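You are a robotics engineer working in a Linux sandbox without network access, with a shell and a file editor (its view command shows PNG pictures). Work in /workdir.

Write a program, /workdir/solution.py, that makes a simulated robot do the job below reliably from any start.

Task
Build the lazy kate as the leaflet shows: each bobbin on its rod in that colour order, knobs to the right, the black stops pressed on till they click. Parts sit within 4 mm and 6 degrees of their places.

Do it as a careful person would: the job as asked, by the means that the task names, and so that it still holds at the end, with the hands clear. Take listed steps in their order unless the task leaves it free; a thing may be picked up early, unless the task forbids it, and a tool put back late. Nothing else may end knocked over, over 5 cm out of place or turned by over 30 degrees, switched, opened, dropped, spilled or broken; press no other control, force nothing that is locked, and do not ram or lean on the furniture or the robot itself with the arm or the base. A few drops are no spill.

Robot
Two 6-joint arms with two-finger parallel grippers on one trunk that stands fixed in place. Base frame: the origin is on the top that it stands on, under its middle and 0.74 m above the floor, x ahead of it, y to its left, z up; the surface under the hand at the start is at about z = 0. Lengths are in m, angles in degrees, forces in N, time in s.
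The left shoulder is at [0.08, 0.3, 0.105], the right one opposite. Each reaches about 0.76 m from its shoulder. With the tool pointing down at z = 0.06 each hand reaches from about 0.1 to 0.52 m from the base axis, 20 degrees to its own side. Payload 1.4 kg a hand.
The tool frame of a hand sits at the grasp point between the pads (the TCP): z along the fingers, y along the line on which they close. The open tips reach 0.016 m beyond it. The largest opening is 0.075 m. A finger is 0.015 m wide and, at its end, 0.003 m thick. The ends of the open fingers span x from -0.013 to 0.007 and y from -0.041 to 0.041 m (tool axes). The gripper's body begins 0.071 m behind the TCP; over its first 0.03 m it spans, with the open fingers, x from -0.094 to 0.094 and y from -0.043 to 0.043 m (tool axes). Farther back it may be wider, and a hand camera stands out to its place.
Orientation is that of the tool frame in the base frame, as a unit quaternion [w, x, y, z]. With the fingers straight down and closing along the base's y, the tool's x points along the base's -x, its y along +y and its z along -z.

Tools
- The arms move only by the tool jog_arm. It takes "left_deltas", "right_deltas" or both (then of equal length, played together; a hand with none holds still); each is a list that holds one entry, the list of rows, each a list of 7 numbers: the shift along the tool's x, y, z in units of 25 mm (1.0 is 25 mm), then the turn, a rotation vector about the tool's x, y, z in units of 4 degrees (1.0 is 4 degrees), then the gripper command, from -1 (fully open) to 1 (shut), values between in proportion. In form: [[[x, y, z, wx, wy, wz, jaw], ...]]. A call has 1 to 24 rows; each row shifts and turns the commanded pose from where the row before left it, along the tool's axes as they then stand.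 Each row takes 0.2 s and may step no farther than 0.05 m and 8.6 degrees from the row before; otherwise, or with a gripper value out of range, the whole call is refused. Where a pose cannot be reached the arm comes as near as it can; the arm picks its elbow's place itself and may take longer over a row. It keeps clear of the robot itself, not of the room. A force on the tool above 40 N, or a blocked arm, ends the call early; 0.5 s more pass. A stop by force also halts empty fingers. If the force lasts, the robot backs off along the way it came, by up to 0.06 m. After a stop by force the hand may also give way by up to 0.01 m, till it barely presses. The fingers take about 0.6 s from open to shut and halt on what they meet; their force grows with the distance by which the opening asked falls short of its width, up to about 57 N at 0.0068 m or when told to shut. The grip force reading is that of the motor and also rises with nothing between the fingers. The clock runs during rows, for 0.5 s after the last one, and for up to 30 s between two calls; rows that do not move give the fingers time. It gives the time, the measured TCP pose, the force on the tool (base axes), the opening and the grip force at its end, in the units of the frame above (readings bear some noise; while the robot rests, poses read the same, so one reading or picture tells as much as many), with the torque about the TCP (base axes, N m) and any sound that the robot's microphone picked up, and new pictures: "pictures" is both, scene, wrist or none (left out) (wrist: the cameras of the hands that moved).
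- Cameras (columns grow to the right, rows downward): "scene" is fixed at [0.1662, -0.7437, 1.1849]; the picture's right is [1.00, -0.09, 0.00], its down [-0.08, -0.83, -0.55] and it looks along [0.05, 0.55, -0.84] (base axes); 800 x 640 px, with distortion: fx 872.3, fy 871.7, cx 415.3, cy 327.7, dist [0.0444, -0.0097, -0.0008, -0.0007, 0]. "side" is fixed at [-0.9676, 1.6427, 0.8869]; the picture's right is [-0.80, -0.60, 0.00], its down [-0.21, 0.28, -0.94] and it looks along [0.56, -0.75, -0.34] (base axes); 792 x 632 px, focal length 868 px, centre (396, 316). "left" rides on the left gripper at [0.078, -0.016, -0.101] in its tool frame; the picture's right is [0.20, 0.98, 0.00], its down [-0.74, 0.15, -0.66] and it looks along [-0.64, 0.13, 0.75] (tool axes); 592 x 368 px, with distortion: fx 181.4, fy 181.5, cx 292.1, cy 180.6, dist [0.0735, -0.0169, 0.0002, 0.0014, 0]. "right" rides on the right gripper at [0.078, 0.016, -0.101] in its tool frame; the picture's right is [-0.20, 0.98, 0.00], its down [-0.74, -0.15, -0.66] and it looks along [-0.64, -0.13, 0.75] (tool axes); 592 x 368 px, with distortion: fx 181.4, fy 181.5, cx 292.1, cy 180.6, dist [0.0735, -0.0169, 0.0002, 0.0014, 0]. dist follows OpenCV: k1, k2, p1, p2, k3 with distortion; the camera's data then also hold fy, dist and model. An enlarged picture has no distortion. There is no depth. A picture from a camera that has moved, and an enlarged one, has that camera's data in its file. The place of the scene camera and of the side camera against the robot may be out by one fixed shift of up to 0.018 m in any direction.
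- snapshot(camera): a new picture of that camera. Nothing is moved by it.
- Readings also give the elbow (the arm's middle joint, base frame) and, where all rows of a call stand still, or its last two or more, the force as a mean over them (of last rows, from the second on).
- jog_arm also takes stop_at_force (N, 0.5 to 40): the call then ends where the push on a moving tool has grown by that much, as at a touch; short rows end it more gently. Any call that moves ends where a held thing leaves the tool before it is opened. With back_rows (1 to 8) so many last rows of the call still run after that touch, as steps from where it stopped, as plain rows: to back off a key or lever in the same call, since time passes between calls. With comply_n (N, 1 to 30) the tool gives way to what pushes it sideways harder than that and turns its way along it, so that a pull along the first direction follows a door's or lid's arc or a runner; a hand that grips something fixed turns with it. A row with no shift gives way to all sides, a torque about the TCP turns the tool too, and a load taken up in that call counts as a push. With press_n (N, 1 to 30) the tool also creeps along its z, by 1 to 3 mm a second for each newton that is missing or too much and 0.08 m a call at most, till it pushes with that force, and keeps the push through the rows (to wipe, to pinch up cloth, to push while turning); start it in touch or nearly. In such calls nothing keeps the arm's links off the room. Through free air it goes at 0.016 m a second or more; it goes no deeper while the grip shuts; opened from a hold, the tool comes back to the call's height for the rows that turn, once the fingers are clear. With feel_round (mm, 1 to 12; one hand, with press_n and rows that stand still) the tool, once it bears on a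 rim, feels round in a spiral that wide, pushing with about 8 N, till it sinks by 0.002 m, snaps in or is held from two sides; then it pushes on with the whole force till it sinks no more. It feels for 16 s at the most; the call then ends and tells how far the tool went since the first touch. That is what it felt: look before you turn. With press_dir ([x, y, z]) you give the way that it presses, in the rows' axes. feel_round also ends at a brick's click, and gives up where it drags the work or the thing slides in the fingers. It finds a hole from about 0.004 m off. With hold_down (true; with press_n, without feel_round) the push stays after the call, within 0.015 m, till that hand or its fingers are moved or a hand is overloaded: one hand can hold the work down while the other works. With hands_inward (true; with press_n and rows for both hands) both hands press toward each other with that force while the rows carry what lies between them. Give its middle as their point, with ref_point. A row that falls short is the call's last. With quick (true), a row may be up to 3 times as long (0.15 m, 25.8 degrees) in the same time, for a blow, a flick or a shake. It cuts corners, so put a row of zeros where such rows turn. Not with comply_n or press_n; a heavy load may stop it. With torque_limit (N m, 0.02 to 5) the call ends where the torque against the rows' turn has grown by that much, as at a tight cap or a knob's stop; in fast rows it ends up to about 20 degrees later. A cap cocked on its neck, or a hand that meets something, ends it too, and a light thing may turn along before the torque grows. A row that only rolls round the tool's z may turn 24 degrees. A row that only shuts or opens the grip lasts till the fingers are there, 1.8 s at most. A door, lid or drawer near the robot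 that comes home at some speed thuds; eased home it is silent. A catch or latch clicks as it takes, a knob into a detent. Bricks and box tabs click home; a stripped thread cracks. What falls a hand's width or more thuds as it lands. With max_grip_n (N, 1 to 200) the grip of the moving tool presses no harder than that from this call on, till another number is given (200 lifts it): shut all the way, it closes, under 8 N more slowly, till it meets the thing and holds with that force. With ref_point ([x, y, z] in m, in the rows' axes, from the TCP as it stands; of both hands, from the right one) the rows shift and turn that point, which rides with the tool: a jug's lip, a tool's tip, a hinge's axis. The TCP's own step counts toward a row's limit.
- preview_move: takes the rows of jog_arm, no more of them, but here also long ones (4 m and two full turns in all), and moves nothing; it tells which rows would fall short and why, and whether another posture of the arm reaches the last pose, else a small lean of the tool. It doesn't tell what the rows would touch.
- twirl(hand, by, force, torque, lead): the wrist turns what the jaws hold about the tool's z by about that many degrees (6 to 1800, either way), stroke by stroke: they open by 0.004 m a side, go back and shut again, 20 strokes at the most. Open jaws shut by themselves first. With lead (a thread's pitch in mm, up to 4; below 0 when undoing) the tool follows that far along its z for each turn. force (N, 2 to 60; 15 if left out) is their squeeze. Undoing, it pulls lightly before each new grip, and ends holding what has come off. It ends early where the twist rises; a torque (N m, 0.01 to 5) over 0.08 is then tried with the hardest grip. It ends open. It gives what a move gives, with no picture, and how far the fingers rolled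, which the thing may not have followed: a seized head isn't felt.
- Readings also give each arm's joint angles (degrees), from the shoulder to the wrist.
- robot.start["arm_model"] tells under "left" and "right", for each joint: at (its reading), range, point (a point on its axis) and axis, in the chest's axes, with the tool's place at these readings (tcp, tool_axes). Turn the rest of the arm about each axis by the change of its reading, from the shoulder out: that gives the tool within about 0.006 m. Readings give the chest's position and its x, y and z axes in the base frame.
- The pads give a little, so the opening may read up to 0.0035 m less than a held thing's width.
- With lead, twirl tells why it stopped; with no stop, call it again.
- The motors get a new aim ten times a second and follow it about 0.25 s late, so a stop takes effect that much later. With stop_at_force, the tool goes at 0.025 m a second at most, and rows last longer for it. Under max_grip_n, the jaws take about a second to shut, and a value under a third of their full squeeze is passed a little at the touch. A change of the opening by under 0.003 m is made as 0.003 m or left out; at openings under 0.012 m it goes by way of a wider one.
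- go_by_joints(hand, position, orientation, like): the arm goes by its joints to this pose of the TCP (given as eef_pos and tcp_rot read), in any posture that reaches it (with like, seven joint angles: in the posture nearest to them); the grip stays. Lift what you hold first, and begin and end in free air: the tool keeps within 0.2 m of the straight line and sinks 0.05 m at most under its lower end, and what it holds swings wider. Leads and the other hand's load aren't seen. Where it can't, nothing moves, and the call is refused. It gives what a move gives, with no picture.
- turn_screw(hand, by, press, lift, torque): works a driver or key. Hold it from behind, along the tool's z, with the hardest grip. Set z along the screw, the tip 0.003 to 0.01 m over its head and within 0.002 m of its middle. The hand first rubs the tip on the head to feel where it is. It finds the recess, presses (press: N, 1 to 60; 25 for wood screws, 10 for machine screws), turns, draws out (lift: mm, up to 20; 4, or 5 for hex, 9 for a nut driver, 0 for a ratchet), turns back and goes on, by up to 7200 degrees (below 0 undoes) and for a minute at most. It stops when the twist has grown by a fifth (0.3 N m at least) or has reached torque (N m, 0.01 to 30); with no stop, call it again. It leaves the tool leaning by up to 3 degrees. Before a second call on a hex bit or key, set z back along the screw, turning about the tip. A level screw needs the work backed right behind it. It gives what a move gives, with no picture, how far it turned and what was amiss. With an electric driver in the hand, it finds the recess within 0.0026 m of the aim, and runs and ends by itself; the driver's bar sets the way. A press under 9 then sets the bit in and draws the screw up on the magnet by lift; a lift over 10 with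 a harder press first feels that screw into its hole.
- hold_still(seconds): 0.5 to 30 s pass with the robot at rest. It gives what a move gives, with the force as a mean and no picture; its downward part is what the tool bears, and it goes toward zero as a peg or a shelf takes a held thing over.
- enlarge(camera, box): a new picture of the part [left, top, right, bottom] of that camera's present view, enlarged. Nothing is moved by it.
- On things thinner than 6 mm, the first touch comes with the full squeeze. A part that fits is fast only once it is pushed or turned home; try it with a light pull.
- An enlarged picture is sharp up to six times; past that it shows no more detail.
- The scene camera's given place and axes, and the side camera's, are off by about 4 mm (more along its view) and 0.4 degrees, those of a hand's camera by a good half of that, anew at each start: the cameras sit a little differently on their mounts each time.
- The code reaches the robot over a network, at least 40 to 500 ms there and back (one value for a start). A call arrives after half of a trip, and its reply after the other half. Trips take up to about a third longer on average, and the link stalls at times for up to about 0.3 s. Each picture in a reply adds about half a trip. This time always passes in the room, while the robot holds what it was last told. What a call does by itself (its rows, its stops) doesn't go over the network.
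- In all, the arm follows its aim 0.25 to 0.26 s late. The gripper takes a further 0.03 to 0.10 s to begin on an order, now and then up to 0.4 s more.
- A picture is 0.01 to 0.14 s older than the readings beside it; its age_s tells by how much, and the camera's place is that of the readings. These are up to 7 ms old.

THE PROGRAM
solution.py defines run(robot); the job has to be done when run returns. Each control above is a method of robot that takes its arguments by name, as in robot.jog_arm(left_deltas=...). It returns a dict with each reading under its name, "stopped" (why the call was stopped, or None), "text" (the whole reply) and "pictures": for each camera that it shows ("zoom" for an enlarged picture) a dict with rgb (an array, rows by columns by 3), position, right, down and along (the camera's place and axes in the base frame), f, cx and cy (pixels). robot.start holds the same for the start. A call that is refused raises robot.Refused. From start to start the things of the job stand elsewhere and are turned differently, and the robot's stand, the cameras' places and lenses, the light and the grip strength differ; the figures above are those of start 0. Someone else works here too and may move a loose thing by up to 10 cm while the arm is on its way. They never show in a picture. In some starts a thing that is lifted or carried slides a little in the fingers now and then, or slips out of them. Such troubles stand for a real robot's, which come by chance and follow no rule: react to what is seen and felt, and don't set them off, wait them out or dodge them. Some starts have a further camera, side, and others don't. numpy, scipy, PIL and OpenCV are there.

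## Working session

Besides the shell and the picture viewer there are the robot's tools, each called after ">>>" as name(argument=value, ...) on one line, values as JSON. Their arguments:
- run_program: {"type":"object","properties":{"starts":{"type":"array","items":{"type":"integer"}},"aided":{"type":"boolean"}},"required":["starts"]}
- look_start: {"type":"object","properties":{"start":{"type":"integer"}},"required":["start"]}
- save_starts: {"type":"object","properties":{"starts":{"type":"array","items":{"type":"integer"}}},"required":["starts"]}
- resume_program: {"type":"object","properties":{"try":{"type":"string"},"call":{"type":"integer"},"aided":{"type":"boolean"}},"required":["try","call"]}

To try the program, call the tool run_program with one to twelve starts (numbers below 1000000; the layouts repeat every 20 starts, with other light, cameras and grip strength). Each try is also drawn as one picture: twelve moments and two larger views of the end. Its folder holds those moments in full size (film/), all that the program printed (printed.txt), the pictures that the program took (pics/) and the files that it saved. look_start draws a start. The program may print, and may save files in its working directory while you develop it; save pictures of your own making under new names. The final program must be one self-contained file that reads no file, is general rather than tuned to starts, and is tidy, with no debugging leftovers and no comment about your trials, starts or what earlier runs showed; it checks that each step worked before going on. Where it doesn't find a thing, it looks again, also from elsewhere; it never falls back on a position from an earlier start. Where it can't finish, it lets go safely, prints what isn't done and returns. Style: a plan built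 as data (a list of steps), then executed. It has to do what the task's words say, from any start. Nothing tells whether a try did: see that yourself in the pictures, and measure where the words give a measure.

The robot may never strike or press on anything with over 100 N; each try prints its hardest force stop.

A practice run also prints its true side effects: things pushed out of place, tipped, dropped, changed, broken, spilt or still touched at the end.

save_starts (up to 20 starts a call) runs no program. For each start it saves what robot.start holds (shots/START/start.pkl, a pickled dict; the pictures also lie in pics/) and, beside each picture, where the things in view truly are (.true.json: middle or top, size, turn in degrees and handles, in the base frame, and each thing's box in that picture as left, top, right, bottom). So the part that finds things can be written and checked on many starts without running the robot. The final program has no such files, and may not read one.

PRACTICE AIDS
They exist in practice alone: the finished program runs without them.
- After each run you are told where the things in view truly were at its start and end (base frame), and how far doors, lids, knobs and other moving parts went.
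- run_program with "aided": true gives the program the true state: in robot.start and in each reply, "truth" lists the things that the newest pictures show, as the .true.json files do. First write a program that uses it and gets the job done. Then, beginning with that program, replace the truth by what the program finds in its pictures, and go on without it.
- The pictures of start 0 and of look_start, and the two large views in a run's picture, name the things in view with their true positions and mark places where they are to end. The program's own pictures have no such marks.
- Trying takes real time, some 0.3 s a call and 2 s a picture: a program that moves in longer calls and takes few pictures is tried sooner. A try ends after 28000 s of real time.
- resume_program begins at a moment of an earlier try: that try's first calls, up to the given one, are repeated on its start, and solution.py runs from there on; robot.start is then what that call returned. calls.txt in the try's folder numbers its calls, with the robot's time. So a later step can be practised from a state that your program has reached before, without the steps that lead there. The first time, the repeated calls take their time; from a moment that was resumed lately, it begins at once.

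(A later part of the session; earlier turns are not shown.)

```bash
cd /workdir && cat src/e_arms.py
```

```text
# ---------------------------------------------------------------- the arms

JOINTS = [0, 1, 3, 4, 5, 6]
JOINT_DOUBT = np.array([1, 1, 1.2, 2.5, 2.2, 2.2]) * DEG
STIFFNESS = np.array([290, 290, 290, 13.5, 13.5, 13.5])  # N m per radian
PLAY = spread(1.0, 0.35)
FULL_OPENING = 75


class Hand(Node):
    """A gripper. Its unknowns are the offsets of the six joint readings and a play that changes as it moves."""
    size = 12

    def __init__(self, side, start):
        super().__init__(side, np.eye(4))
        model, chest = start["arm_model"][side], pose(start["chest position"], np.transpose(start["chest axes"]))
        self.zero, self.limits = np.radians(model["at"])[JOINTS], np.radians(model["range"])[JOINTS]
        self.pivots = apply(chest, np.array(model["point"])[JOINTS])
        self.axes = unit(np.array(model["axis"])[JOINTS]) @ chest[:3, :3].T
        self.home = chest @ pose(model["tcp"], square(np.transpose(model["tool_axes"])))
        self.errors = np.zeros(12)
        self.read(start)
        self.command, self.asked_opening, self.held, self.width = self.reading, FULL_OPENING, None, 0
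        self.side = 1 if side == "left" else -1
        self.mount = inv(self.reading) @ camera_pose(start["pictures"][side])

    def chain(self, joints):
        """The tool's pose, its twist per joint and the joints' places."""
        R, t, axes, pivots = np.eye(3), np.zeros(3), [], []
        for axis, pivot, angle in zip(self.axes, self.pivots, joints - self.zero):
            axes.append(R @ axis)
            pivots.append(R @ pivot + t)
            R = R @ rot(axis * angle)
            t = pivots[-1] - R @ pivot
        T = pose(t, R) @ self.home
        return T, np.c_[np.cross(axes, T[:3, 3] - pivots) @ T[:3, :3], axes @ T[:3, :3]].T, np.array(pivots)

    def solve(self, T):
        """The joint readings at which the tool truly has this pose, or None."""
        joints = self.zero.copy()
        joints[0] = np.arctan2(*(T[1::-1, 3] - self.pivots[0, 1::-1]))
        for _ in range(50):
            now, jacobian, _ = self.chain(joints)
            miss = pose_twist(inv(now) @ T)
            if np.abs(miss).max() < 1e-4:
                return joints - self.errors[:6]
            step = np.linalg.solve(jacobian.T @ jacobian + 1e-5 * np.eye(6), jacobian.T @ miss)
            joints += step * min(1, 0.5 / np.abs(step).max())
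        return None

    def nearest(self, T, slack=3):
        """Joint readings within their ranges that put the tool at this place, turned as nearly as can be."""
        low, high = (self.limits + np.array([slack, -slack]) * DEG).T
        joints, weights = self.solve(T), np.repeat([1, 0.01], 3)
        if joints is not None and np.all((low <= joints) & (joints <= high)):
            return joints
        joints = np.clip(self.zero if joints is None else joints, low, high)
        for _ in range(30):
            now, jacobian, _ = self.chain(joints + self.errors[:6])
            jacobian, miss = weights[:, None] * jacobian, weights * pose_twist(inv(now) @ T)
            free = np.ones(6, bool)
            for _ in range(3):
                step = np.linalg.solve((jacobian * free).T @ (jacobian * free) + 2e-5 * np.eye(6), miss @ jacobian * free)
                free &= ~((joints <= low) & (step < 0) | (joints >= high) & (step > 0))
            joints = np.clip(joints + step * min(1, 0.3 / (np.abs(step).max() + 1e-9)), low, high)
        return joints

    def tool(self, joints):
        """The tool's true pose at these joint readings."""
        return self.chain(joints + self.errors[:6])[0]

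    def feasible(self, T, slack=3):
        return self.tool(self.nearest(T, slack))

    def pushing(self, T, force, point):
        """The pose to ask of the soft joints so that the tool stays at T while it pushes so at a point."""
        joints = self.nearest(T, 0)
        now, jacobian, _ = self.chain(joints + self.errors[:6])
        wrench = np.r_[force @ T[:3, :3], np.cross(point - T[:3, 3], force) @ T[:3, :3]]
        return T @ inv(now) @ self.tool(joints + wrench @ jacobian / STIFFNESS)

    def slack(self, T):
        """Degrees left to the nearest joint limit at this pose."""
        joints = self.solve(T)
        return -90 if joints is None else np.min([joints - self.limits[:, 0], self.limits[:, 1] - joints]) / DEG

    def error(self, joints):
        """The true pose of the tool as seen from the pose that is read."""
        return inv(self.chain(joints)[0]) @ self.chain(joints + self.errors[:6])[0] @ twist_pose(self.errors[6:])

    def reading_at(self, T):
        joints = self.solve(T)
        return T @ inv(self.error(self.joints if joints is None else joints))

    def presumed_command(self):
        """What the joints are aiming at after a call that fell short, as the force tells."""
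        if np.linalg.norm(self.force) < 10:
            return self.reading
        return self.reading_at(self.pushing(self.T, -self.force, self.T[:3, 3]))

    @contextmanager
    def supposed_at(self, T):
        """Within this block the world has the arm at another pose."""
        kept = self.local, self.shape, self.links.shape
        self.local, self.links.shape = T, link_shape(self.chain(self.nearest(T, 0))[2])
        self.shape = self.shape if self.held else gripper_shape(self.asked_opening)
        yield
        self.local, self.shape, self.links.shape = kept

    def grips(self):
        return -5 < self.opening - self.width < 2

    def read(self, reply):
        w, *xyz = reply[self.name + "_tcp_rot"]
        self.reading = pose(reply[self.name + "_eef_pos"], Rotation.from_quat([*xyz, w]).as_matrix())
        self.joints = np.radians(reply[self.name + "_joint angles"])[JOINTS]
        self.force = np.array(reply[self.name + "_force"])
        self.opening = reply[self.name + "_grip_width"] / MM
        self.shape = gripper_shape(round(self.opening, 1))
        self.twists = np.c_[self.chain(self.joints + self.errors[:6])[1], np.eye(6)]
        self.restore(self.errors)

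    def basis(self):
        return self.twists

    def nudge(self, step):
        self.restore(self.errors + step)

    def memento(self):
        return self.errors

    def restore(self, memento):
        self.errors = memento
        self.local = self.reading @ self.error(self.joints)


class Setback(Exception):
    """Something didn't go as planned; the step is to be tried again."""


class Unreachable(Setback):
    """A hand can't get to where it is wanted."""


class Rig:
    """The robot's motions and cameras, which keep the world model up to date."""

    def __init__(self, robot):
        self.robot, self.world = robot, World()
        self.troubles = Setback, robot.Refused, np.linalg.LinAlgError
        self.left, self.right = self.hands = [Hand(side, robot.start) for side in ("left", "right")]
        self.left.other, self.right.other = self.right, self.left
        for hand in self.hands:
            self.world.add(hand, np.r_[JOINT_DOUBT, PLAY])
            hand.camera = self.world.add(Node(hand.name, hand.mount, parent=hand), spread(2, 0.25))
            hand.links = self.world.add(Scenery("links", np.eye(4), link_shape(hand.chain(hand.joints)[2])))
        self.world.add(Scenery("mast", np.eye(4), mast_shape()))
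        self.arms = [*self.hands, self.left.links, self.right.links]
        self.scene = self.world.add(Node("scene", camera_pose(robot.start["pictures"]["scene"])), spread(7, 0.4))
        self.lenses = {camera: View(robot.start["pictures"][camera.name], camera)
                       for camera in (self.scene, self.left.camera, self.right.camera)}

    def call(self, tool, **arguments):
        reply = getattr(self.robot, tool)(**arguments)
        for hand in self.hands:
            if hand.held and re.search("heard:.*(snap|click)", reply["text"]):
                hand.held.clicked = True
            joints = hand.joints
            hand.read(reply)
            keep = np.r_[np.ones(6), np.full(6, np.exp(-np.linalg.norm(hand.joints - joints) / (50 * DEG)))]
            hand.restore(hand.errors * keep)
            self.world.cov[hand.slot] *= keep[:, None]
            self.world.cov[:, hand.slot] *= keep
            self.world.loosen(hand, np.r_[np.zeros(6), PLAY * np.sqrt(1.01 - keep[-1] ** 2)])
            hand.links.shape = link_shape(hand.chain(hand.joints)[2])
        return reply

    def play(self, tracks):
        """Send each hand along its list of commanded poses; tells whether all of them were within reach."""
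        count = max(map(len, tracks.values()))
        for first in range(0, count, 24):
            pieces = {hand: [hand.command] + [track[min(k, len(track) - 1)] for k in range(first, min(first + 24, count))]
                      for hand, track in tracks.items()}
            rows = {hand.name + "_deltas": [[[*(pose_twist(inv(A) @ B) / spread(25, 4)).tolist(),
                                              1 - 2 * hand.asked_opening / FULL_OPENING]
                                             for A, B in zip(piece, piece[1:])]] for hand, piece in pieces.items()}
            reply = self.call("jog_arm", **rows)
            short = [hand for hand in pieces if reply["stopped"] or f"{hand.name} hand out of reach" in reply["text"]]
            for hand, piece in pieces.items():
                hand.command = hand.presumed_command() if hand in short else piece[-1]
            if reply["stopped"]:
                raise Setback(reply["stopped"])
            for hand in self.hands:
                if hand.held and not hand.grips():
                    raise Setback(f"the {hand.held.name} slipped from the fingers")
            if short:
                return False
        return True

    def move(self, paths, speed=25):
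        """Move the hands through true poses, by at most `speed` millimetres a row."""
        return self.play({hand: glide([hand.command] + [hand.reading_at(T) for T in path], speed, min(speed / 3, 8))
                          for hand, path in paths.items()})

    def nudge(self, hand, goals, speed):
        """As `move`, but reckoned from where the hand has come to rest, so that its lag is kept out."""
        lag = hand.command @ inv(hand.reading)
        self.play({hand: glide([hand.command] + [lag @ hand.reading_at(T) for T in goals], speed, speed / 2)})

    def settle(self, hand, goal, mm=1.0, degrees=0.6, point=np.eye(4)):
        """Work a point that rides with the hand towards its goal against the joints' friction; ease off if it is held up."""
        command, force, first = hand.command, hand.force, gap(hand.T @ point, goal @ point)[0]
        for _ in range(4):
            miss = gap(hand.T @ point, goal @ point)
            if miss[0] < mm and miss[1] < degrees:
                return
            if np.linalg.norm(hand.force) > np.linalg.norm(force) + 12:
                break
            share = np.clip(1 - 1 / max(miss[0], 1), 0.55, 1)
            self.play({hand: glide([hand.command, hand.command @ inv(hand.T) @ blend(hand.T, goal, share)], 4, 2)})
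        if gap(hand.T @ point, goal @ point)[0] > max(2 * mm, 0.7 * first):
            self.play({hand: glide([hand.command, command], 4, 2)})

    def lower(self, hand, mm):
        """Go straight down, step by step, till the hand bears on something or has gone so far; then ease off."""
        forces = []
        while len(forces) < mm / 3 and max(forces, default=0) < min(forces + [3]) + 6:
            self.play({hand: [shift(z=-3) @ hand.command]})
            forces.append(hand.force[2])
        self.move({hand: [hand.T]})

    def grip(self, hand, opening):
        hand.asked_opening = min(opening, FULL_OPENING)
        self.play({hand: [hand.command] * 2})

    def clearance(self, hand, T, ignore=(), opening=None, limit=14):
        """Millimetres between the hand at this pose, with what it holds, and all else."""
        points = apply(T, gripper_shape(round(hand.opening if opening is None else opening)).skin)
        if hand.held:
            points = np.vstack([points, apply(T @ hand.held.local, hand.held.shape.skin)])
        return self.room(points, (hand, hand.links, hand.held, *ignore), limit)

    def room(self, points, ignore, limit):
        room = min(limit * MM, points[:, 2].min())
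        for node in self.world.nodes:
            if node.shape is not None and node not in ignore:
                room = node.shape.distance(points, node.T, room)
        return room / MM

    def elbow_room(self):
        """Millimetres between either gripper and the other arm, up to what the robot wants."""
        return min(hand.other.links.shape.distance(apply(hand.T, hand.shape.skin), np.eye(4), 35 * MM) for hand in self.hands) / MM

    def rating(self, hand, poses, ignore=(), opening=None, room=4):
        """How far inside the joints' ranges and how free of other things the hand is at these poses."""
        slack = min(hand.slack(T) for T in poses)
        if slack < 2:
            return slack - 100
        free = min(self.clearance(hand, T, ignore, opening, room) for T in poses)
        return min(slack, 12) + 6 * (free - room)

    def choose(self, hand, poses):
        """The first of these poses that suits the hand, or else the least bad."""
        return max(enumerate(poses), key=lambda pair: self.rating(hand, [pair[1]], room=14) - 0.3 * pair[0])[1]

    def in_sight(self, camera, points):
        """The share of these points that a camera sees."""
        lens, eye, local = self.lenses[camera], camera.T[:3, 3], apply(inv(camera.T), points)
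        core, _, _, screened = self.world.cast(eye, unit(points - eye))
        free = np.minimum(core, screened) > np.linalg.norm(local, axis=1) - MM
        return np.mean(free & (local[:, 2] > 0) & lens.inside(lens.pixels(local), 25))

    def route(self, hand, goal):
        """Poses that take the hand up, across by its joints and down to the goal, clear of all that is in the way."""
        opening = hand.opening if hand.held else max(hand.opening, hand.asked_opening)
        with hand.supposed_at(goal):
            crowded = self.elbow_room() < 10
        if crowded or hand.slack(goal) < 0:
            raise Unreachable(f"the {hand.name} hand can't reach its goal")
        rooms = [self.clearance(hand, T, opening=opening) - 3 for T in (hand.T, goal)]
        for margin in (10, 4, -5):
            for height in np.arange(max(hand.T[2, 3], goal[2, 3]), 0.26, 0.012):
                first, last = (hand.nearest(pose((*T[:2, 3], height), T[:3, :3])) for T in (hand.T, goal))
                count = int(max(np.abs(last - first).max() / (6 * DEG), gap(hand.tool(first), hand.tool(last))[0] / 22)) + 1
                across = [hand.tool(joints) for joints in np.linspace(first, last, count + 1)]
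                up, down = glide([hand.T, across[0]], 22, 6)[:-1], glide([across[-1], goal], 22, 6)
                legs = (across, margin), (up, min(margin, rooms[0])), (down, min(margin, rooms[1]))
                if all(self.clearance(hand, T, opening=opening) >= room for leg, room in legs for T in leg):
                    return [hand.feasible(T, 1) for T in up] + across + [hand.feasible(T, 1) for T in down[:-1]] + [goal]
        raise Unreachable(f"the {hand.name} hand has no free way")

    def travel(self, hand, goal):
        for _ in range(2):
            self.move({hand: self.route(hand, goal)}, 28)
            if np.any(np.greater(gap(hand.reading, hand.command), (6, 2.5))):
                hand.command = hand.reading
            if np.all(np.less(gap(hand.T, goal), (7, 3))):
                return
        raise Unreachable(f"the {hand.name} hand didn't get to its goal")

    def picture(self, camera, points=None, zoom=1.0):
        """A view from a camera, enlarged round these points by `zoom` at the most."""
        lens = self.lenses[camera]
        if points is None:
            picture = self.robot.snapshot(camera=camera.name)["pictures"][camera.name]
        else:
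            uv = np.clip(lens.pixels(apply(inv(camera.T), np.atleast_2d(points))), 0, lens.extent)
            half = lens.extent / 2 * np.clip(np.max(1.1 * np.ptp(uv, axis=0) / lens.extent), 1 / zoom, 1)
            middle = np.clip((uv.min(0) + uv.max(0)) / 2, half, lens.extent - half)
            box = np.r_[middle - half, middle + half].tolist()
            picture = self.robot.enlarge(camera=camera.name, box=box)["pictures"]["zoom"]
        if camera.parent is not None:
            hand = camera.parent
            hand.reading = camera_pose(picture) @ inv(hand.mount)
            hand.restore(hand.errors)
        return View(picture, camera)
```

```bash
cd /workdir && cat src/f_kit.py src/g_watching.py
```

```text
# ---------------------------------------------------------------- the kit

def end_grasp(side, lean, room):
    """Fingertips round a knob or a stop, leaning away from the board that will be `room` from its middle."""
    sin, cos = np.sin(lean * DEG), np.cos(lean * DEG)
    height = 7 * sin + 16 * cos - 6
    edge = 5.2 * cos + 16 * sin + (19 - height - 5.2 * sin + 16 * cos) * np.tan(max(42 - lean, 0) * DEG)
    return shift(0, side * (edge + 2 - room), height) @ aim(-90 * side, -lean * side)


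def blunt_grasp(lean):
    """Fingertips round a knob, with their straight edges towards the board."""
    sin, cos = np.sin(lean * DEG), np.cos(lean * DEG)
    return shift(0, 9 - 7 * cos - 16 * sin, 5.2 * sin + 16 * cos - 6) @ aim(-90, lean)


def tip_grasp(depth, yaw, lean):
    """Fingertips that reach so deep below the origin, closing across the y axis and leaning along it."""
    sin, cos = np.sin(lean * DEG), np.cos(lean * DEG)
    return shift(0, -16 * sin, 7 * abs(sin) + 16 * cos - depth) @ aim(yaw, lean)


SAME, ABOUT_FACE = np.eye(4), turn(Z, 180)
ROLLS = [turn(Y, angle) for angle in sorted({*range(-40, 41, 10), *range(-160, 181, 20)}, key=abs)]


@dataclass(eq=False)
class Hold:
    """A part's width in the jaws and the pose of the tool on it."""
    width: float
    grasp: np.ndarray

    @property
    def opening(self):
        return min(self.width + 14, FULL_OPENING)


@dataclass(eq=False)
class Kind:
    """What parts of one kind have in common."""
    play: tuple  # how far off its seat it may seem: millimetres each way, and degrees
    turns: list  # the turns that leave it as it is
    axis: np.ndarray = None  # its long or round axis
    headroom: float = 0  # how far above a grasp the fingers are clear of it
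    holds: list = ()  # to put it in its seat by, best first
    odd_holds: list = ()  # to move it by where it lies amiss
    rests: list = (SAME,)  # the ways in which it may be set down
    twins: list = ()  # the turns that hardly change its outline
    shows: float = 0.38  # the least share of its edges that shows when it is held


BASE = Kind(play=(1, 1, 1, 1), turns=[SAME])
BOARD = Kind(
    play=(3.5, 3.5, 3.2, 4), turns=[SAME, ABOUT_FACE], axis=X, headroom=42,
    holds=[Hold(12, shift(x, 0, 17) @ aim(0, 0, lean)) for x, lean in ((-10, 15), (-20, 22), (-30, 28), (0, 5))],
    odd_holds=[hold for x in (0, -40, 40, -70, 70) for lean in (0, 20, -20) for roll in (0, 180)
               for hold in (Hold(12, turn(X, roll) @ shift(x, 0, 17) @ aim(0, 0, lean)),
                            Hold(62, turn(X, roll + 90) @ shift(x) @ turn(Z, -90) @ tip_grasp(3, 90, lean)))],
    rests=[SAME, turn(X, 90), turn(X, -90)], twins=[turn(X, 180)])
BOBBIN = Kind(
    play=(4.5, 9, 5.5, 4), turns=ROLLS + [ABOUT_FACE @ roll for roll in ROLLS], axis=Y, headroom=52,
    holds=[Hold(44, shift(y=7) @ aim(-90, lean)) for lean in (-33, -26, -18, -10)],
    odd_holds=[Hold(44, shift(y=7) @ aim(-90, lean)) for lean in (-10, -25, -40, -50)])
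ROD = Kind(
    play=(4, 6, 4, 4), turns=ROLLS, axis=Y, headroom=30,
    holds=[Hold(22, grasp) for grasp in (end_grasp(-1, 25, 12), end_grasp(-1, 20, 12), blunt_grasp(24), blunt_grasp(18),
                                         end_grasp(-1, 15, 12), blunt_grasp(30))],
    odd_holds=[Hold(22, tip_grasp(6, yaw, lean)) for lean in (0, 20, -20) for yaw in (90, -90)])
STOP = Kind(
    play=(4, 6, 4, 5), turns=ROLLS, axis=Y, headroom=30,
    holds=[Hold(22, end_grasp(1, lean, 9.6)) for lean in (38, 45, 30, 24)],
    odd_holds=[Hold(22, tip_grasp(6, yaw, lean)) for lean in (0, 20, -20, 35, -35, 45, -45, 52, -52) for yaw in (90, -90)],
    twins=[ABOUT_FACE])
POST = Kind(
    play=(3.5, 3.5, 4, 6), turns=[SAME, ABOUT_FACE], axis=Z, headroom=62, shows=0.22,
    holds=[Hold(12, shift(z=36) @ aim(-90, lean) @ shift(-1, 0, -16)) for lean in (-20, -28, -10, 0)],
    odd_holds=[Hold(12, shift(z=42) @ turn(Z, spin) @ turn(X, 90) @ tip_grasp(4, yaw, lean)) for spin in range(0, 180, 15)
               for yaw, lean in ((-90, -45), (90, -35), (90, 0), (-90, 0), (90, 20), (-90, 20))],
    rests=[SAME, turn(Y, 90), turn(Y, -90)], twins=[turn(Z, spin) for spin in (30, 60, 90, 120, 150)])

# Slides in the fingers that are tried when a held part isn't seen where it was: millimetres down, degrees round.
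SLIDES = [(0, -21), (0, -14), (0, -7), (0, 7), (0, 14), (0, 21), (10, 0), (20, 0)]

BOARD_Z = SLOT_FLOOR + 31
ROD_Z = BOARD_Z + HOLE_Z
KNOB_Y = -SLOT_Y - 6 - 12
STOP_Y = SLOT_Y + 6 + 10
FAR, MIDDLE, NEAR = SLOT_X + HOLE_PITCH, SLOT_X, SLOT_X - HOLE_PITCH


def drawn(tip_y, x=0.0, z=0.0):
    """A rod against its seat when its tip is there, swivelled in the right board's hole."""
    hole, lever = shift(y=-SLOT_Y - KNOB_Y), max(tip_y + SLOT_Y, 50)
    return hole @ turn(X, z / lever / DEG) @ turn(Z, -x / lever / DEG) @ inv(hole) @ shift(y=tip_y - ROD_TIP - KNOB_Y)


# Each part: its kind and shape, its cradle (against the tray) and its seat (against the base).
KIT = {
    "base": (BASE, base_shape(), (0, 0, 18), (0, 0, 0)),
    "right board": (BOARD, board_shape(), (2, 335, 39), (SLOT_X, -SLOT_Y, BOARD_Z)),
    "left board": (BOARD, board_shape(), (2, 395, 39), (SLOT_X, SLOT_Y, BOARD_Z)),
    "teal bobbin": (BOBBIN, bobbin_shape("teal"), (6.6, 165, 34.4), (FAR, 0, ROD_Z)),
    "yellow bobbin": (BOBBIN, bobbin_shape("yellow"), (-83.4, 165, 34.4), (MIDDLE, 0, ROD_Z)),
    "red bobbin": (BOBBIN, bobbin_shape("red"), (96.6, 165, 34.4), (NEAR, 0, ROD_Z)),
    "far rod": (ROD, rod_shape(), (-72.8, -376.8, 26.8), (FAR, KNOB_Y, ROD_Z)),
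    "middle rod": (ROD, rod_shape(), (2.2, -376.8, 26.8), (MIDDLE, KNOB_Y, ROD_Z)),
    "near rod": (ROD, rod_shape(), (77.2, -376.8, 26.8), (NEAR, KNOB_Y, ROD_Z)),
    "far stop": (STOP, stop_shape(), (14.2, 265.5, 18.5), (FAR, STOP_Y, ROD_Z)),
    "middle stop": (STOP, stop_shape(), (-40.8, 265.5, 18.5), (MIDDLE, STOP_Y, ROD_Z)),
    "near stop": (STOP, stop_shape(), (-95.8, 265.5, 18.5), (NEAR, STOP_Y, ROD_Z)),
    "post": (POST, post_shape(), (92.2, 265.1, 10), (POST_X, 0, POST_FLOOR)),
}


class Part(Node):
    """A part of the kit. `lay` is where it was picked up, `grasp` the tool's pose on it, `placing` its turn in its seat."""

    def __init__(self, name, kind, shape, cradle, seat, tray):
        super().__init__(name, shift(*cradle), shape, tray)
        self.kind, self.cradle, self.seat = kind, self.local, shift(*seat)
        self.round, self.clicked, self.astray = kind.axis is Y, False, False
        self.lay, self.placing, self.grasp = self.local, SAME, SAME

    def middle(self):
        return apply(self.T, self.shape.middle)

    def lost(self):
        return self.T[2, 3] < -1

    def corners(self, margin=0):
        """The corners of a box round it, in the base frame."""
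        return apply(self.T, self.shape.middle + SIGNS * (np.ptp(self.shape.skin, axis=0) / 2 + margin * MM))

    def resting(self, spot, attitude):
        """Its pose when it rests, turned so, with its middle above a spot."""
        return pose(spot - apply(attitude, self.shape.middle) * (1, 1, 0) - apply(attitude, self.shape.skin)[:, 2].min() * Z) @ attitude

    def askew(self):
        """Whether it has slid far from where the fingers took it."""
        return bool(np.any(np.greater(gap(inv(self.local), self.grasp), (12, 14))))

    def miss(self):
        """How far it is from its seat: millimetres and degrees, in the base's axes."""
        T = inv(self.base.T @ self.seat) @ self.T
        if self.round:
            T = level(T)
        return min((pose_twist(T @ symmetry) / spread(1, 1) for symmetry in self.kind.turns),
                   key=lambda twist: np.linalg.norm(twist[3:]))

    def tip(self):
        """A rod's tip: millimetres aside of its seat, to the left of the base's middle and above its seat."""
        return (apply(inv(self.base.T) @ self.T, ROD_TIP * MM * Y) - self.seat[:3, 3] * (1, 0, 1)) / MM

    def lodged(self):
        """Whether it is at its seat or, being a rod, in its hole in the right board."""
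        if self.kind is not ROD:
            return np.linalg.norm(self.miss()[:3]) < 15
        hole = (inv(self.T) @ self.base.T @ self.seat @ shift(y=-SLOT_Y - KNOB_Y))[:3, 3] / MM
        return np.hypot(hole[0], hole[2]) < 8 and self.tip()[1] > -SLOT_Y - 1.5


# ---------------------------------------------------------------- finding the parts

class Watcher(Rig):
    def __init__(self, robot):
        super().__init__(robot)
        self.tray = self.world.add(Node("tray", shift(330, 0, 0), tray_shape()), spread(0, 0))
        self.world.add(Scenery("surroundings", np.eye(4), surroundings_shape(), self.tray))
        self.parts = {name: self.world.add(Part(name, *entry, self.tray), spread(0, 0)) for name, entry in KIT.items()}
        self.base = self.parts["base"]
        for part in self.parts.values():
            part.base = self.base
        self.things = [self.tray, *self.parts.values()]
        self.views, self.support = [], Support()

    def on_base(self, *points):
        return apply(self.base.T, np.array(points) * MM)

    def around(self, x, y, z, size):
        """The corners of a box on the base."""
        return self.on_base(*((x, y, z) + SIGNS * size / 2))

    def stir_base(self, mm):
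        self.world.loosen(self.base, spread((mm, mm, 0), (0, 0, mm / 2)))

    def look(self, *shots):
        """Take pictures and correct the world by them; the base may have been pushed, and a held part may have slid."""
        self.views = [self.picture(*shot) for shot in shots]
        self.support = self.world.fit(self.views, self.things)
        self.refit(self.base, spread((5, 5, 0), (0, 0, 2.5)), enough=0.5)
        if self.support.share(self.base, max) < 0.3:
            self.follow_base()
        for hand in self.hands:
            if hand.held:
                part, slide = hand.held, spread((5, 0.3, 5), (0.5, 4, 0.5))
                self.refit(part, slide, hand.T)
                self.refit(part, slide, hand.T, 0.55, [shift(z=-drop) @ hand.T @ turn(Y, swing) @ part.local
                                                       for drop, swing in SLIDES])
                part.astray = self.support.share(part, max) < part.kind.shows
                if part.astray:
                    raise Setback(f"the {part.name} isn't seen where the fingers should have it")

    def follow_base(self):
        """Search for the base round its last place; if it shows clearly elsewhere, the step has to begin anew."""
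        self.views.append(self.picture(self.scene, self.base.T[:3, 3], 2))
        built = [self.base] + [part for part in self.parts.values() if part.parent is self.base]
        places = self.world.search(self.views[-1], built, 120, 3, range(-40, 41, 4), 3)
        if self.refit(self.base, spread((3, 3, 0), (0, 0, 3)), guesses=[T for _, T in places]):
            raise Setback("the base has been moved")

    def refit(self, part, deviation, frame=None, enough=0.75, guesses=None, toll=0.3):
        """Where the last pictures bear a part out poorly, try whether it fits them clearly better nearby."""
        if not self.support.share(part) < enough:
            return False
        best = kept = self.world.memento()
        needed = self.support.score(part, toll) + 3
        for guess in guesses or [part.T]:
            part.local = inv(part.parent.T) @ guess
            self.world.loosen(part, deviation, frame)
            support = self.world.fit(self.views, [part])
            if support.score(part) > needed and support.share(part) > 0.4:
                log("REFIT", part.name, self.support.counts[part], support.counts[part], tw(inv(kept[0][self.world.nodes.index(part)]) @ part.local))
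                best, needed, self.support.counts[part] = self.world.memento(), support.score(part), support.counts[part]
            self.world.restore(kept)
        self.world.restore(best)
        return best is not kept

    def check(self, *parts):
        """Make sure, by the last pictures, that these parts are in their seats."""
        for part in parts:
            self.refit(part, spread(4, 3))
            miss = np.abs(part.miss())
            log("check", part.name, part.miss(), self.support.counts[part])
            if np.any(np.r_[miss[:3], miss[3:].max()] > part.kind.play) or self.support.share(part, max) < 0.22:
                raise Setback(f"the {part.name} isn't seen in its place")

    def watch_from(self, hand, places, points, work):
        """Send the free hand to the place, of these on the base, that best shows the points while the other is at `work`."""
        def merit(rank):
            with hand.supposed_at(poses[rank]):
                view = 25 * self.in_sight(hand.camera, points) + self.elbow_room()
            return self.rating(hand, [poses[rank]], room=12) + view - 0.3 * rank

        hand.asked_opening = 5
        poses = [hand.feasible(self.base.T @ place, 5) for place in places]
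        with hand.other.supposed_at(work):
            best = max(range(len(poses)), key=merit)
        if np.any(np.greater(gap(hand.T, poses[best]), (8, 4))):
            self.travel(hand, poses[best])

    def park(self, hand):
        """Take the hand, if it is free, off to its own side."""
        if not hand.held:
            goal = self.choose(hand, [self.base.T @ shift(0, hand.side * 260, 115) @ aim(0, 0, lean) for lean in (10, 20, 30)])
            if np.any(np.greater(gap(hand.T, goal), (15, 8))):
                self.travel(hand, goal)

    def lookouts(self, middle):
        """Cameras that look at a point, in turn: the nearest free hand's from three sides above it, then the scene's."""
        hand = max(self.hands, key=lambda hand: (not hand.held, hand.side * middle[1]))
        hand.asked_opening = 5
        self.park(hand.other)
        for yaw in (-80, 0, 80):
            with suppress(Unreachable):
                self.travel(hand, hand.feasible(pose(middle * (1, 1, 0)) @ turn(Z, yaw) @ shift(-40, 0, 150) @ aim()))
                yield hand.camera
        yield self.scene

    def survey(self, part, middle, mm):
        """Sightings of the room within so far of a point."""
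        sightings = []
        for camera in self.lookouts(middle):
            self.look((camera,))
            sightings.append(Sighting(self.world, self.picture(camera, middle + SIGNS * (mm, mm, 25) * MM, 6), part.shape))
        return sightings

    def lose(self, part):
        """Take a part out of sight and out of the way, deep below its last place."""
        self.world.put(part, self.tray, inv(self.tray.T) @ shift(z=-1e5) @ part.T, spread(0, 0))

    def seek(self, part):
        """Search for a lost part round its last place and then to either side: widely, then closely at what looks like it."""
        last, size = np.r_[part.middle()[:2], 30 * MM], np.ptp(part.shape.skin, axis=0).max() / MM
        for middle in (last, last + 180 * MM * Y, last - 180 * MM * Y):
            guesses = likely_poses(self.survey(part, middle, 130), part.kind.axis, middle, 70, self.world.random)
            places = [apply(T, part.shape.middle) for T in guesses]
            for place in places[:1] + [place for place in places if np.linalg.norm(place - places[0]) > 30 * MM][:1]:
                sightings = self.survey(part, place, 25 + size / 2)
                guesses = likely_poses(sightings, part.kind.axis, place, 12, self.world.random)[:8]
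                T, share = best_fit(sightings, self.things, guesses)
                T, share = best_fit(sightings, self.things, [T @ twin for twin in (SAME, *part.kind.twins)])
                log("sought", part.name, place / MM, apply(T, part.shape.middle) / MM, (T[:3, :3] @ part.kind.axis).round(2).tolist(), round(T[2, 2], 2), share)
                if share > 0.45:
                    self.world.put(part, self.tray, inv(self.tray.T) @ T, spread(1.5, 1.5))
                    return
        raise Setback(f"the {part.name} isn't to be found")
```

```bash
cd /workdir && cat src/h_handling.py
```

```text
# ---------------------------------------------------------------- handling the parts

# A hand takes a part, which has the pose `start`, by one of its kind's holds; `grasp` is the tool's pose on the part.
Take = namedtuple("Take", "rating hand hold grasp start")

SPOTS = [(SLOT_X, 0, BASE_TOP), (SLOT_X, 22, BASE_TOP), (0, 97, -BASE_TOP), (-30, -125, -BASE_TOP), (0, -165, -BASE_TOP),
         (0, 232, -BASE_TOP)]
SNUG = -14  # the rating of a grasp at which the fingers just graze something
HEADINGS = [turn(Z, angle) for angle in sorted(range(-150, 181, 30), key=abs)]


class Handler(Watcher):
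    def suit(self, hand, part, hold, poses, room, headroom=0, ignore=None):
        """The best way for the hand to have this hold on the part at these poses, of those that its turns allow."""
        best = Take(-np.inf, hand, hold, SAME, poses[0])
        roll = inv(poses[0]) @ level(poses[0]) if part.round else SAME
        for symmetry in part.kind.turns:
            cost, grasp = min(np.linalg.norm(rotvec(symmetry)) / (20 * DEG), 4), roll @ symmetry @ hold.grasp
            if best.rating < 12 - cost and (poses[0] @ grasp)[2, 2] < -0.4:
                tools = [T @ grasp for T in poses] + [backed(poses[0] @ grasp, headroom)] * (headroom > 0)
                rating = self.rating(hand, tools, ignore or [part, *self.arms], hold.opening, room) - cost
                best = best._replace(rating=rating, grasp=grasp) if rating > best.rating else best
        return best

    def plan_grasp(self, hand, part, stations, start, least):
        """The take of the part at `start` that also suits the way into its seat, and its turn there; or None."""
        seats, plans = [self.base.T @ part.seat @ station for station in stations], []
        for order, hold in enumerate(part.kind.holds):
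            take = self.suit(hand, part, hold, [start], 3, part.kind.headroom)
            if take.rating > least:
                leave = self.suit(hand, part, hold, seats, 2)
                plans.append((take.rating + leave.rating - min(order, 8), take, leave.grasp @ inv(take.grasp)))
                if take.rating + leave.rating > 22:
                    break
        best = max(plans, key=lambda plan: plan[0], default=[-np.inf])
        return best[1:] if best[0] > -60 else None

    def take(self, part, take):
        """Shut the fingers on the part if a close look shows it about where it was supposed; tells whether they have it."""
        hand, supposed, headroom = take.hand, part.T, part.kind.headroom
        hand.asked_opening, hand.width = take.hold.opening, take.hold.width
        self.travel(hand, backed(supposed @ take.grasp, headroom))
        self.world.loosen(part, spread((1, 1, 0.3), (0.3, 0.3, 1)), pose(supposed[:3, 3]))
        self.look((hand.camera,), (hand.camera, part.corners(6), 4))
        self.refit(part, spread((6, 6, 0.5), (0.5, 0.5, 6)), pose(supposed[:3, 3]))
        if part.kind is BOARD:
            self.refit(part, spread((6, 0.5, 0.5), 0.3), guesses=[part.T @ shift(x) for x in range(-96, 97, 12)], toll=0.37)
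        log("approach", part.name, self.support.counts[part], np.array(gap(part.T, supposed)))
        if np.any(np.greater(gap(part.T, supposed), (9, 7))):
            return False
        if not self.support.share(part) > 0.5:
            if part.parent is not hand.other:
                self.lose(part)
            return False
        self.move({hand: [backed(part.T @ take.grasp, mm) for mm in (headroom, 8, 1)]}, 8)
        self.settle(hand, part.T @ take.grasp, 1.3, 1)
        self.grip(hand, 0)
        if not hand.grips():
            raise Setback(f"the fingers missed the {part.name}")
        if not part.lodged():
            part.lay = inv(self.tray.T) @ part.T
        self.world.hand_over(part, hand)
        self.world.loosen(part, spread(0.8, 1.2))
        hand.held, part.grasp, part.astray = part, take.grasp, False
        return True

    def grasp(self, hand, part, stations):
        """Find the part, get it to lie as the hand needs it, and shut the fingers on it."""
        for _ in range(6):
            if part.lost():
                self.seek(part)
                self.park(hand.other)
            in_order = part.lodged() or gap(part.T, self.tray.T @ part.cradle)[0] < 15
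            plan = self.plan_grasp(hand, part, stations, part.T, -75 if in_order else SNUG)
            if not plan:
                self.rearrange(hand, part, stations)
                self.park(hand.other)
            elif self.take(part, plan[0]):
                part.placing = plan[1]
                return
        raise Setback(f"the {part.name} can't be taken up")

    def lift(self, hand):
        self.move({hand: [hand.feasible(shift(z=26) @ hand.T, 1)]}, 7)
        self.look((hand.camera, hand.held.corners(12), 3), (self.scene, hand.held.corners(12), 6))

    def fetch(self, hand, part, stations):
        """Get the part well into the fingers and off its place; one that has slid far in them is taken anew."""
        if hand.held is part and part.round and part.askew():
            self.put_back(hand)
        if hand.held is part:
            return
        self.grasp(hand, part, stations)
        self.lift(hand)
        if not part.round and part.askew():
            self.put_back(hand)
            raise Setback(f"the {part.name} slid in the fingers")

    def free(self, part, T, mm):
        """Whether the part would be so far from all other things at this pose."""
        return self.room(apply(T, part.shape.skin), [part, *self.arms], mm + 1) > mm

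    def handing(self, part, giving, hold):
        """A take by this hold out of the giving hand, with both hands leaning alike over the base; or None."""
        giver, taker = giving.hand, giving.hand.other
        giver.asked_opening, taker.asked_opening = giving.hold.width, hold.opening
        for grasp in (symmetry @ hold.grasp for symmetry in part.kind.turns):
            a, b = giving.grasp[:3, 2], grasp[:3, 2]
            fingers = apply(grasp, gripper_shape(hold.opening).skin)
            if abs(a @ b) > 0.7 or gripper_shape(giving.hold.width).distance(fingers, giving.grasp, 9 * MM) < 8 * MM:
                continue
            up, left = -unit(a + b), giver.side * unit(b - a)
            between = pose((giving.grasp[:3, 3] + grasp[:3, 3]) / 2, np.c_[np.cross(left, up), left, up])
            for lean, yaw in product((15, 0, 30), (0, -25, 25)):
                start = self.base.T @ shift(-20, 0, 150) @ turn(Y, -lean) @ turn(Z, yaw) @ inv(between)
                tools = start @ giving.grasp, start @ grasp
                if self.rating(giver, tools[:1], [part, *self.arms], giving.hold.width, 15) > 8 and self.free(part, start, 20):
                    rating = self.rating(taker, [tools[1], backed(tools[1], part.kind.headroom)], [part, *self.arms], hold.opening, 15)
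                    with giver.supposed_at(tools[0]), taker.supposed_at(tools[1]):
                        if rating > 8 and self.elbow_room() > 15:
                            return Take(rating, taker, hold, grasp, start)
        return None

    def carries(self, part, start, least, tried):
        """The untried ways to get the part from a pose into a hand: by one take, and then by two."""
        options = [(hand, hold) for hand, hold in product(self.hands, part.kind.odd_holds) if not hand.held]
        takes = [self.suit(hand, part, hold, [start], 3, part.kind.headroom) for hand, hold in options if (hand, hold) not in tried]
        takes = sorted((take for take in takes if take.rating > least), key=lambda take: -take.rating)
        for take in takes:
            tried.add((take.hand, take.hold))
            yield [take]
        for giving, (hand, hold) in product(takes, options):
            if hand is not giving.hand and (hand, hold) not in tried and (take := self.handing(part, giving, hold)):
                tried.add((hand, hold))
                yield [giving, take]

    def plan_move(self, worker, part, stations):
        """The takes and the rest of a move after which, or after one more, the part lies as the worker needs it."""
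        def reaches(take, rest):
            return self.suit(take.hand, part, take.hold, [rest], 3, part.kind.headroom).rating > 0

        @cache
        def serves(index):
            return self.plan_grasp(worker, part, stations, rests[index], 0) is not None

        def goal(take):
            return next((rest for index, rest in enumerate(rests) if serves(index) and reaches(take, rest)), None)

        rests = [self.base.T @ part.resting(np.array(spot) * MM, heading @ attitude)
                 for heading, attitude, spot in product(HEADINGS, part.kind.rests, SPOTS)]
        rests, carries, tried = [T for T in rests if self.free(part, shift(z=6) @ T, 5.5)], [], set()
        for takes in self.carries(part, part.T, SNUG, tried):
            carries.append(takes)
            if (rest := goal(takes[-1])) is not None:
                return takes, rest
        for rest in rests:
            takes = next((takes for takes in carries if reaches(takes[-1], rest)), None)
            if takes and any(goal(onward[-1]) is not None for onward in self.carries(part, rest, 0, tried)):
                return takes, rest
        raise Unreachable(f"the {part.name} lies where the fingers can't get at it")

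    def rearrange(self, worker, part, stations):
        """Move a part that lies amiss to a free place, by way of the other hand if one hand can't turn it far enough."""
        (first, *handings), rest = self.plan_move(worker, part, stations)
        log("WAY", [(t.hand.name, part.kind.odd_holds.index(t.hold), round(t.rating)) for t in (first, *handings)], tw(inv(self.base.T) @ rest))
        self.park(first.hand.other)
        if not self.take(part, first):
            return
        try:
            self.lift(first.hand)
            for second in handings:
                self.travel(first.hand, second.start @ first.grasp)
                self.look(*((hand.camera,) for hand in self.hands))
                if not self.take(part, second):
                    raise Setback(f"the {part.name} couldn't be handed over")
                part.lay = inv(self.tray.T) @ rest
                self.withdraw(first.hand)
                self.look((second.hand.camera, part.corners(12), 3), (first.hand.camera,))
                self.park(first.hand)
            part.lay = inv(self.tray.T) @ rest
            self.put_back(part.parent)
        finally:
            part.astray = True

    def put_back(self, hand):
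        """Set the held part down where it is to lie, feeling for what is below it."""
        part = hand.held
        poses = [self.tray.T @ part.lay @ symmetry @ inv(part.local) for symmetry in part.kind.turns]
        goal = hand.feasible(max(poses, key=lambda T: self.rating(hand, [shift(z=8) @ T, shift(z=30) @ T])
                                 - gap(T, hand.T)[1] / 20), 2)
        if gap(hand.T, goal)[0] > 30:
            self.travel(hand, hand.feasible(shift(z=26) @ goal, 1))
        for aside in (0, 1.5, -1.5):
            above = hand.feasible(shift(z=15) @ goal @ shift(y=aside), 1)
            self.move({hand: [above]}, 5)
            self.settle(hand, above, 1, 1.5)
            self.lower(hand, 30)
            log("set down", part.name, tw(inv(self.tray.T @ part.lay) @ part.T), (hand.T[2, 3] - goal[2, 3]) / MM)
            if hand.T[2, 3] < goal[2, 3] + 6 * MM:
                break
        self.withdraw(hand)
        self.world.put(part, self.tray, part.lay, spread((1.5, 3, 0.5), (1, 0.1, 2)))

    def release(self, hand, deviation):
        """Leave the held part to the base."""
        self.world.hand_over(hand.held, self.base)
        self.world.loosen(hand.held, deviation)
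        self.withdraw(hand)

    def withdraw(self, hand):
        """Open the fingers and draw them off the part."""
        part, hand.held = hand.held, None
        if part.parent is hand:
            self.world.hand_over(part, self.tray)
        away = backed(hand.T, part.kind.headroom)
        self.grip(hand, hand.width + 12)
        self.move({hand: [hand.feasible(away, 1)]}, 10)

    def holding(self, part, offset=np.eye(4)):
        """The pose of the hand at which the part that it holds is offset so from its seat."""
        return self.base.T @ part.seat @ offset @ part.placing @ inv(part.local)

    def line_up(self, part, offset, shots, point=np.eye(4), mm=0.9, degrees=0.6):
        """Look and correct till a point of the held part is where it belongs at this offset from its seat."""
        def miss():
            return np.array(gap(part.T @ point, self.holding(part, offset) @ part.local @ point))

        hand = part.parent
        for attempt in range(4):
            self.world.loosen(part, spread(0.15, 0.15))
            self.look(*shots())
            seen = miss()
            if part.round and part.askew() and seen[0] > 8:
                raise Setback(f"the {part.name} has slid in the fingers")
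            self.settle(hand, self.holding(part, offset), mm, degrees, part.local @ point)
            log("line up", part.name, seen, miss(), self.support.counts[part])
            if np.all(seen < (4, 2.5)) and np.all(miss() < (1.5 * mm + 0.3 * attempt, 2 * degrees + 0.3 * attempt)):
                return
        raise Setback(f"the {part.name} couldn't be lined up")

    def bear_down(self, part, newtons):
        """Press the held part onto its seat, and ease off."""
        hand = part.parent
        self.move({hand: [hand.pushing(self.holding(part), -newtons * Z, part.T[:3, 3])] * 3}, 4)
        self.move({hand: [hand.T]}, 6)

    def recover(self):
        """After a setback: give up as lost what has left the fingers away from its seat; set down what lies amiss in them."""
        for hand in self.hands:
            part = hand.held
            if part and not hand.grips():
                hand.held = None
                log("LOST", part.name, hand.T[:3, 3] / MM, part.lodged())
                self.world.hand_over(part, self.base)
                self.world.loosen(part, spread(2, 2))
                if not part.lodged():
                    self.lose(part)
                self.grip(hand, hand.width + 14)
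            elif part and part.astray and not part.lodged():
                self.put_back(hand)
            elif not part and hand.asked_opening == 0:
                self.grip(hand, hand.opening + 14)

    def let_go(self):
        """Leave each held part in its seat, or else where it was picked up, or else on what is below it."""
        for hand in self.hands:
            with suppress(*self.troubles):
                self.recover()
                if hand.held and not hand.held.lodged():
                    self.put_back(hand)
            with suppress(*self.troubles):
                if hand.held:
                    self.lower(hand, 0 if hand.held.lodged() else 200)
                    self.release(hand, spread(2, 2))
```

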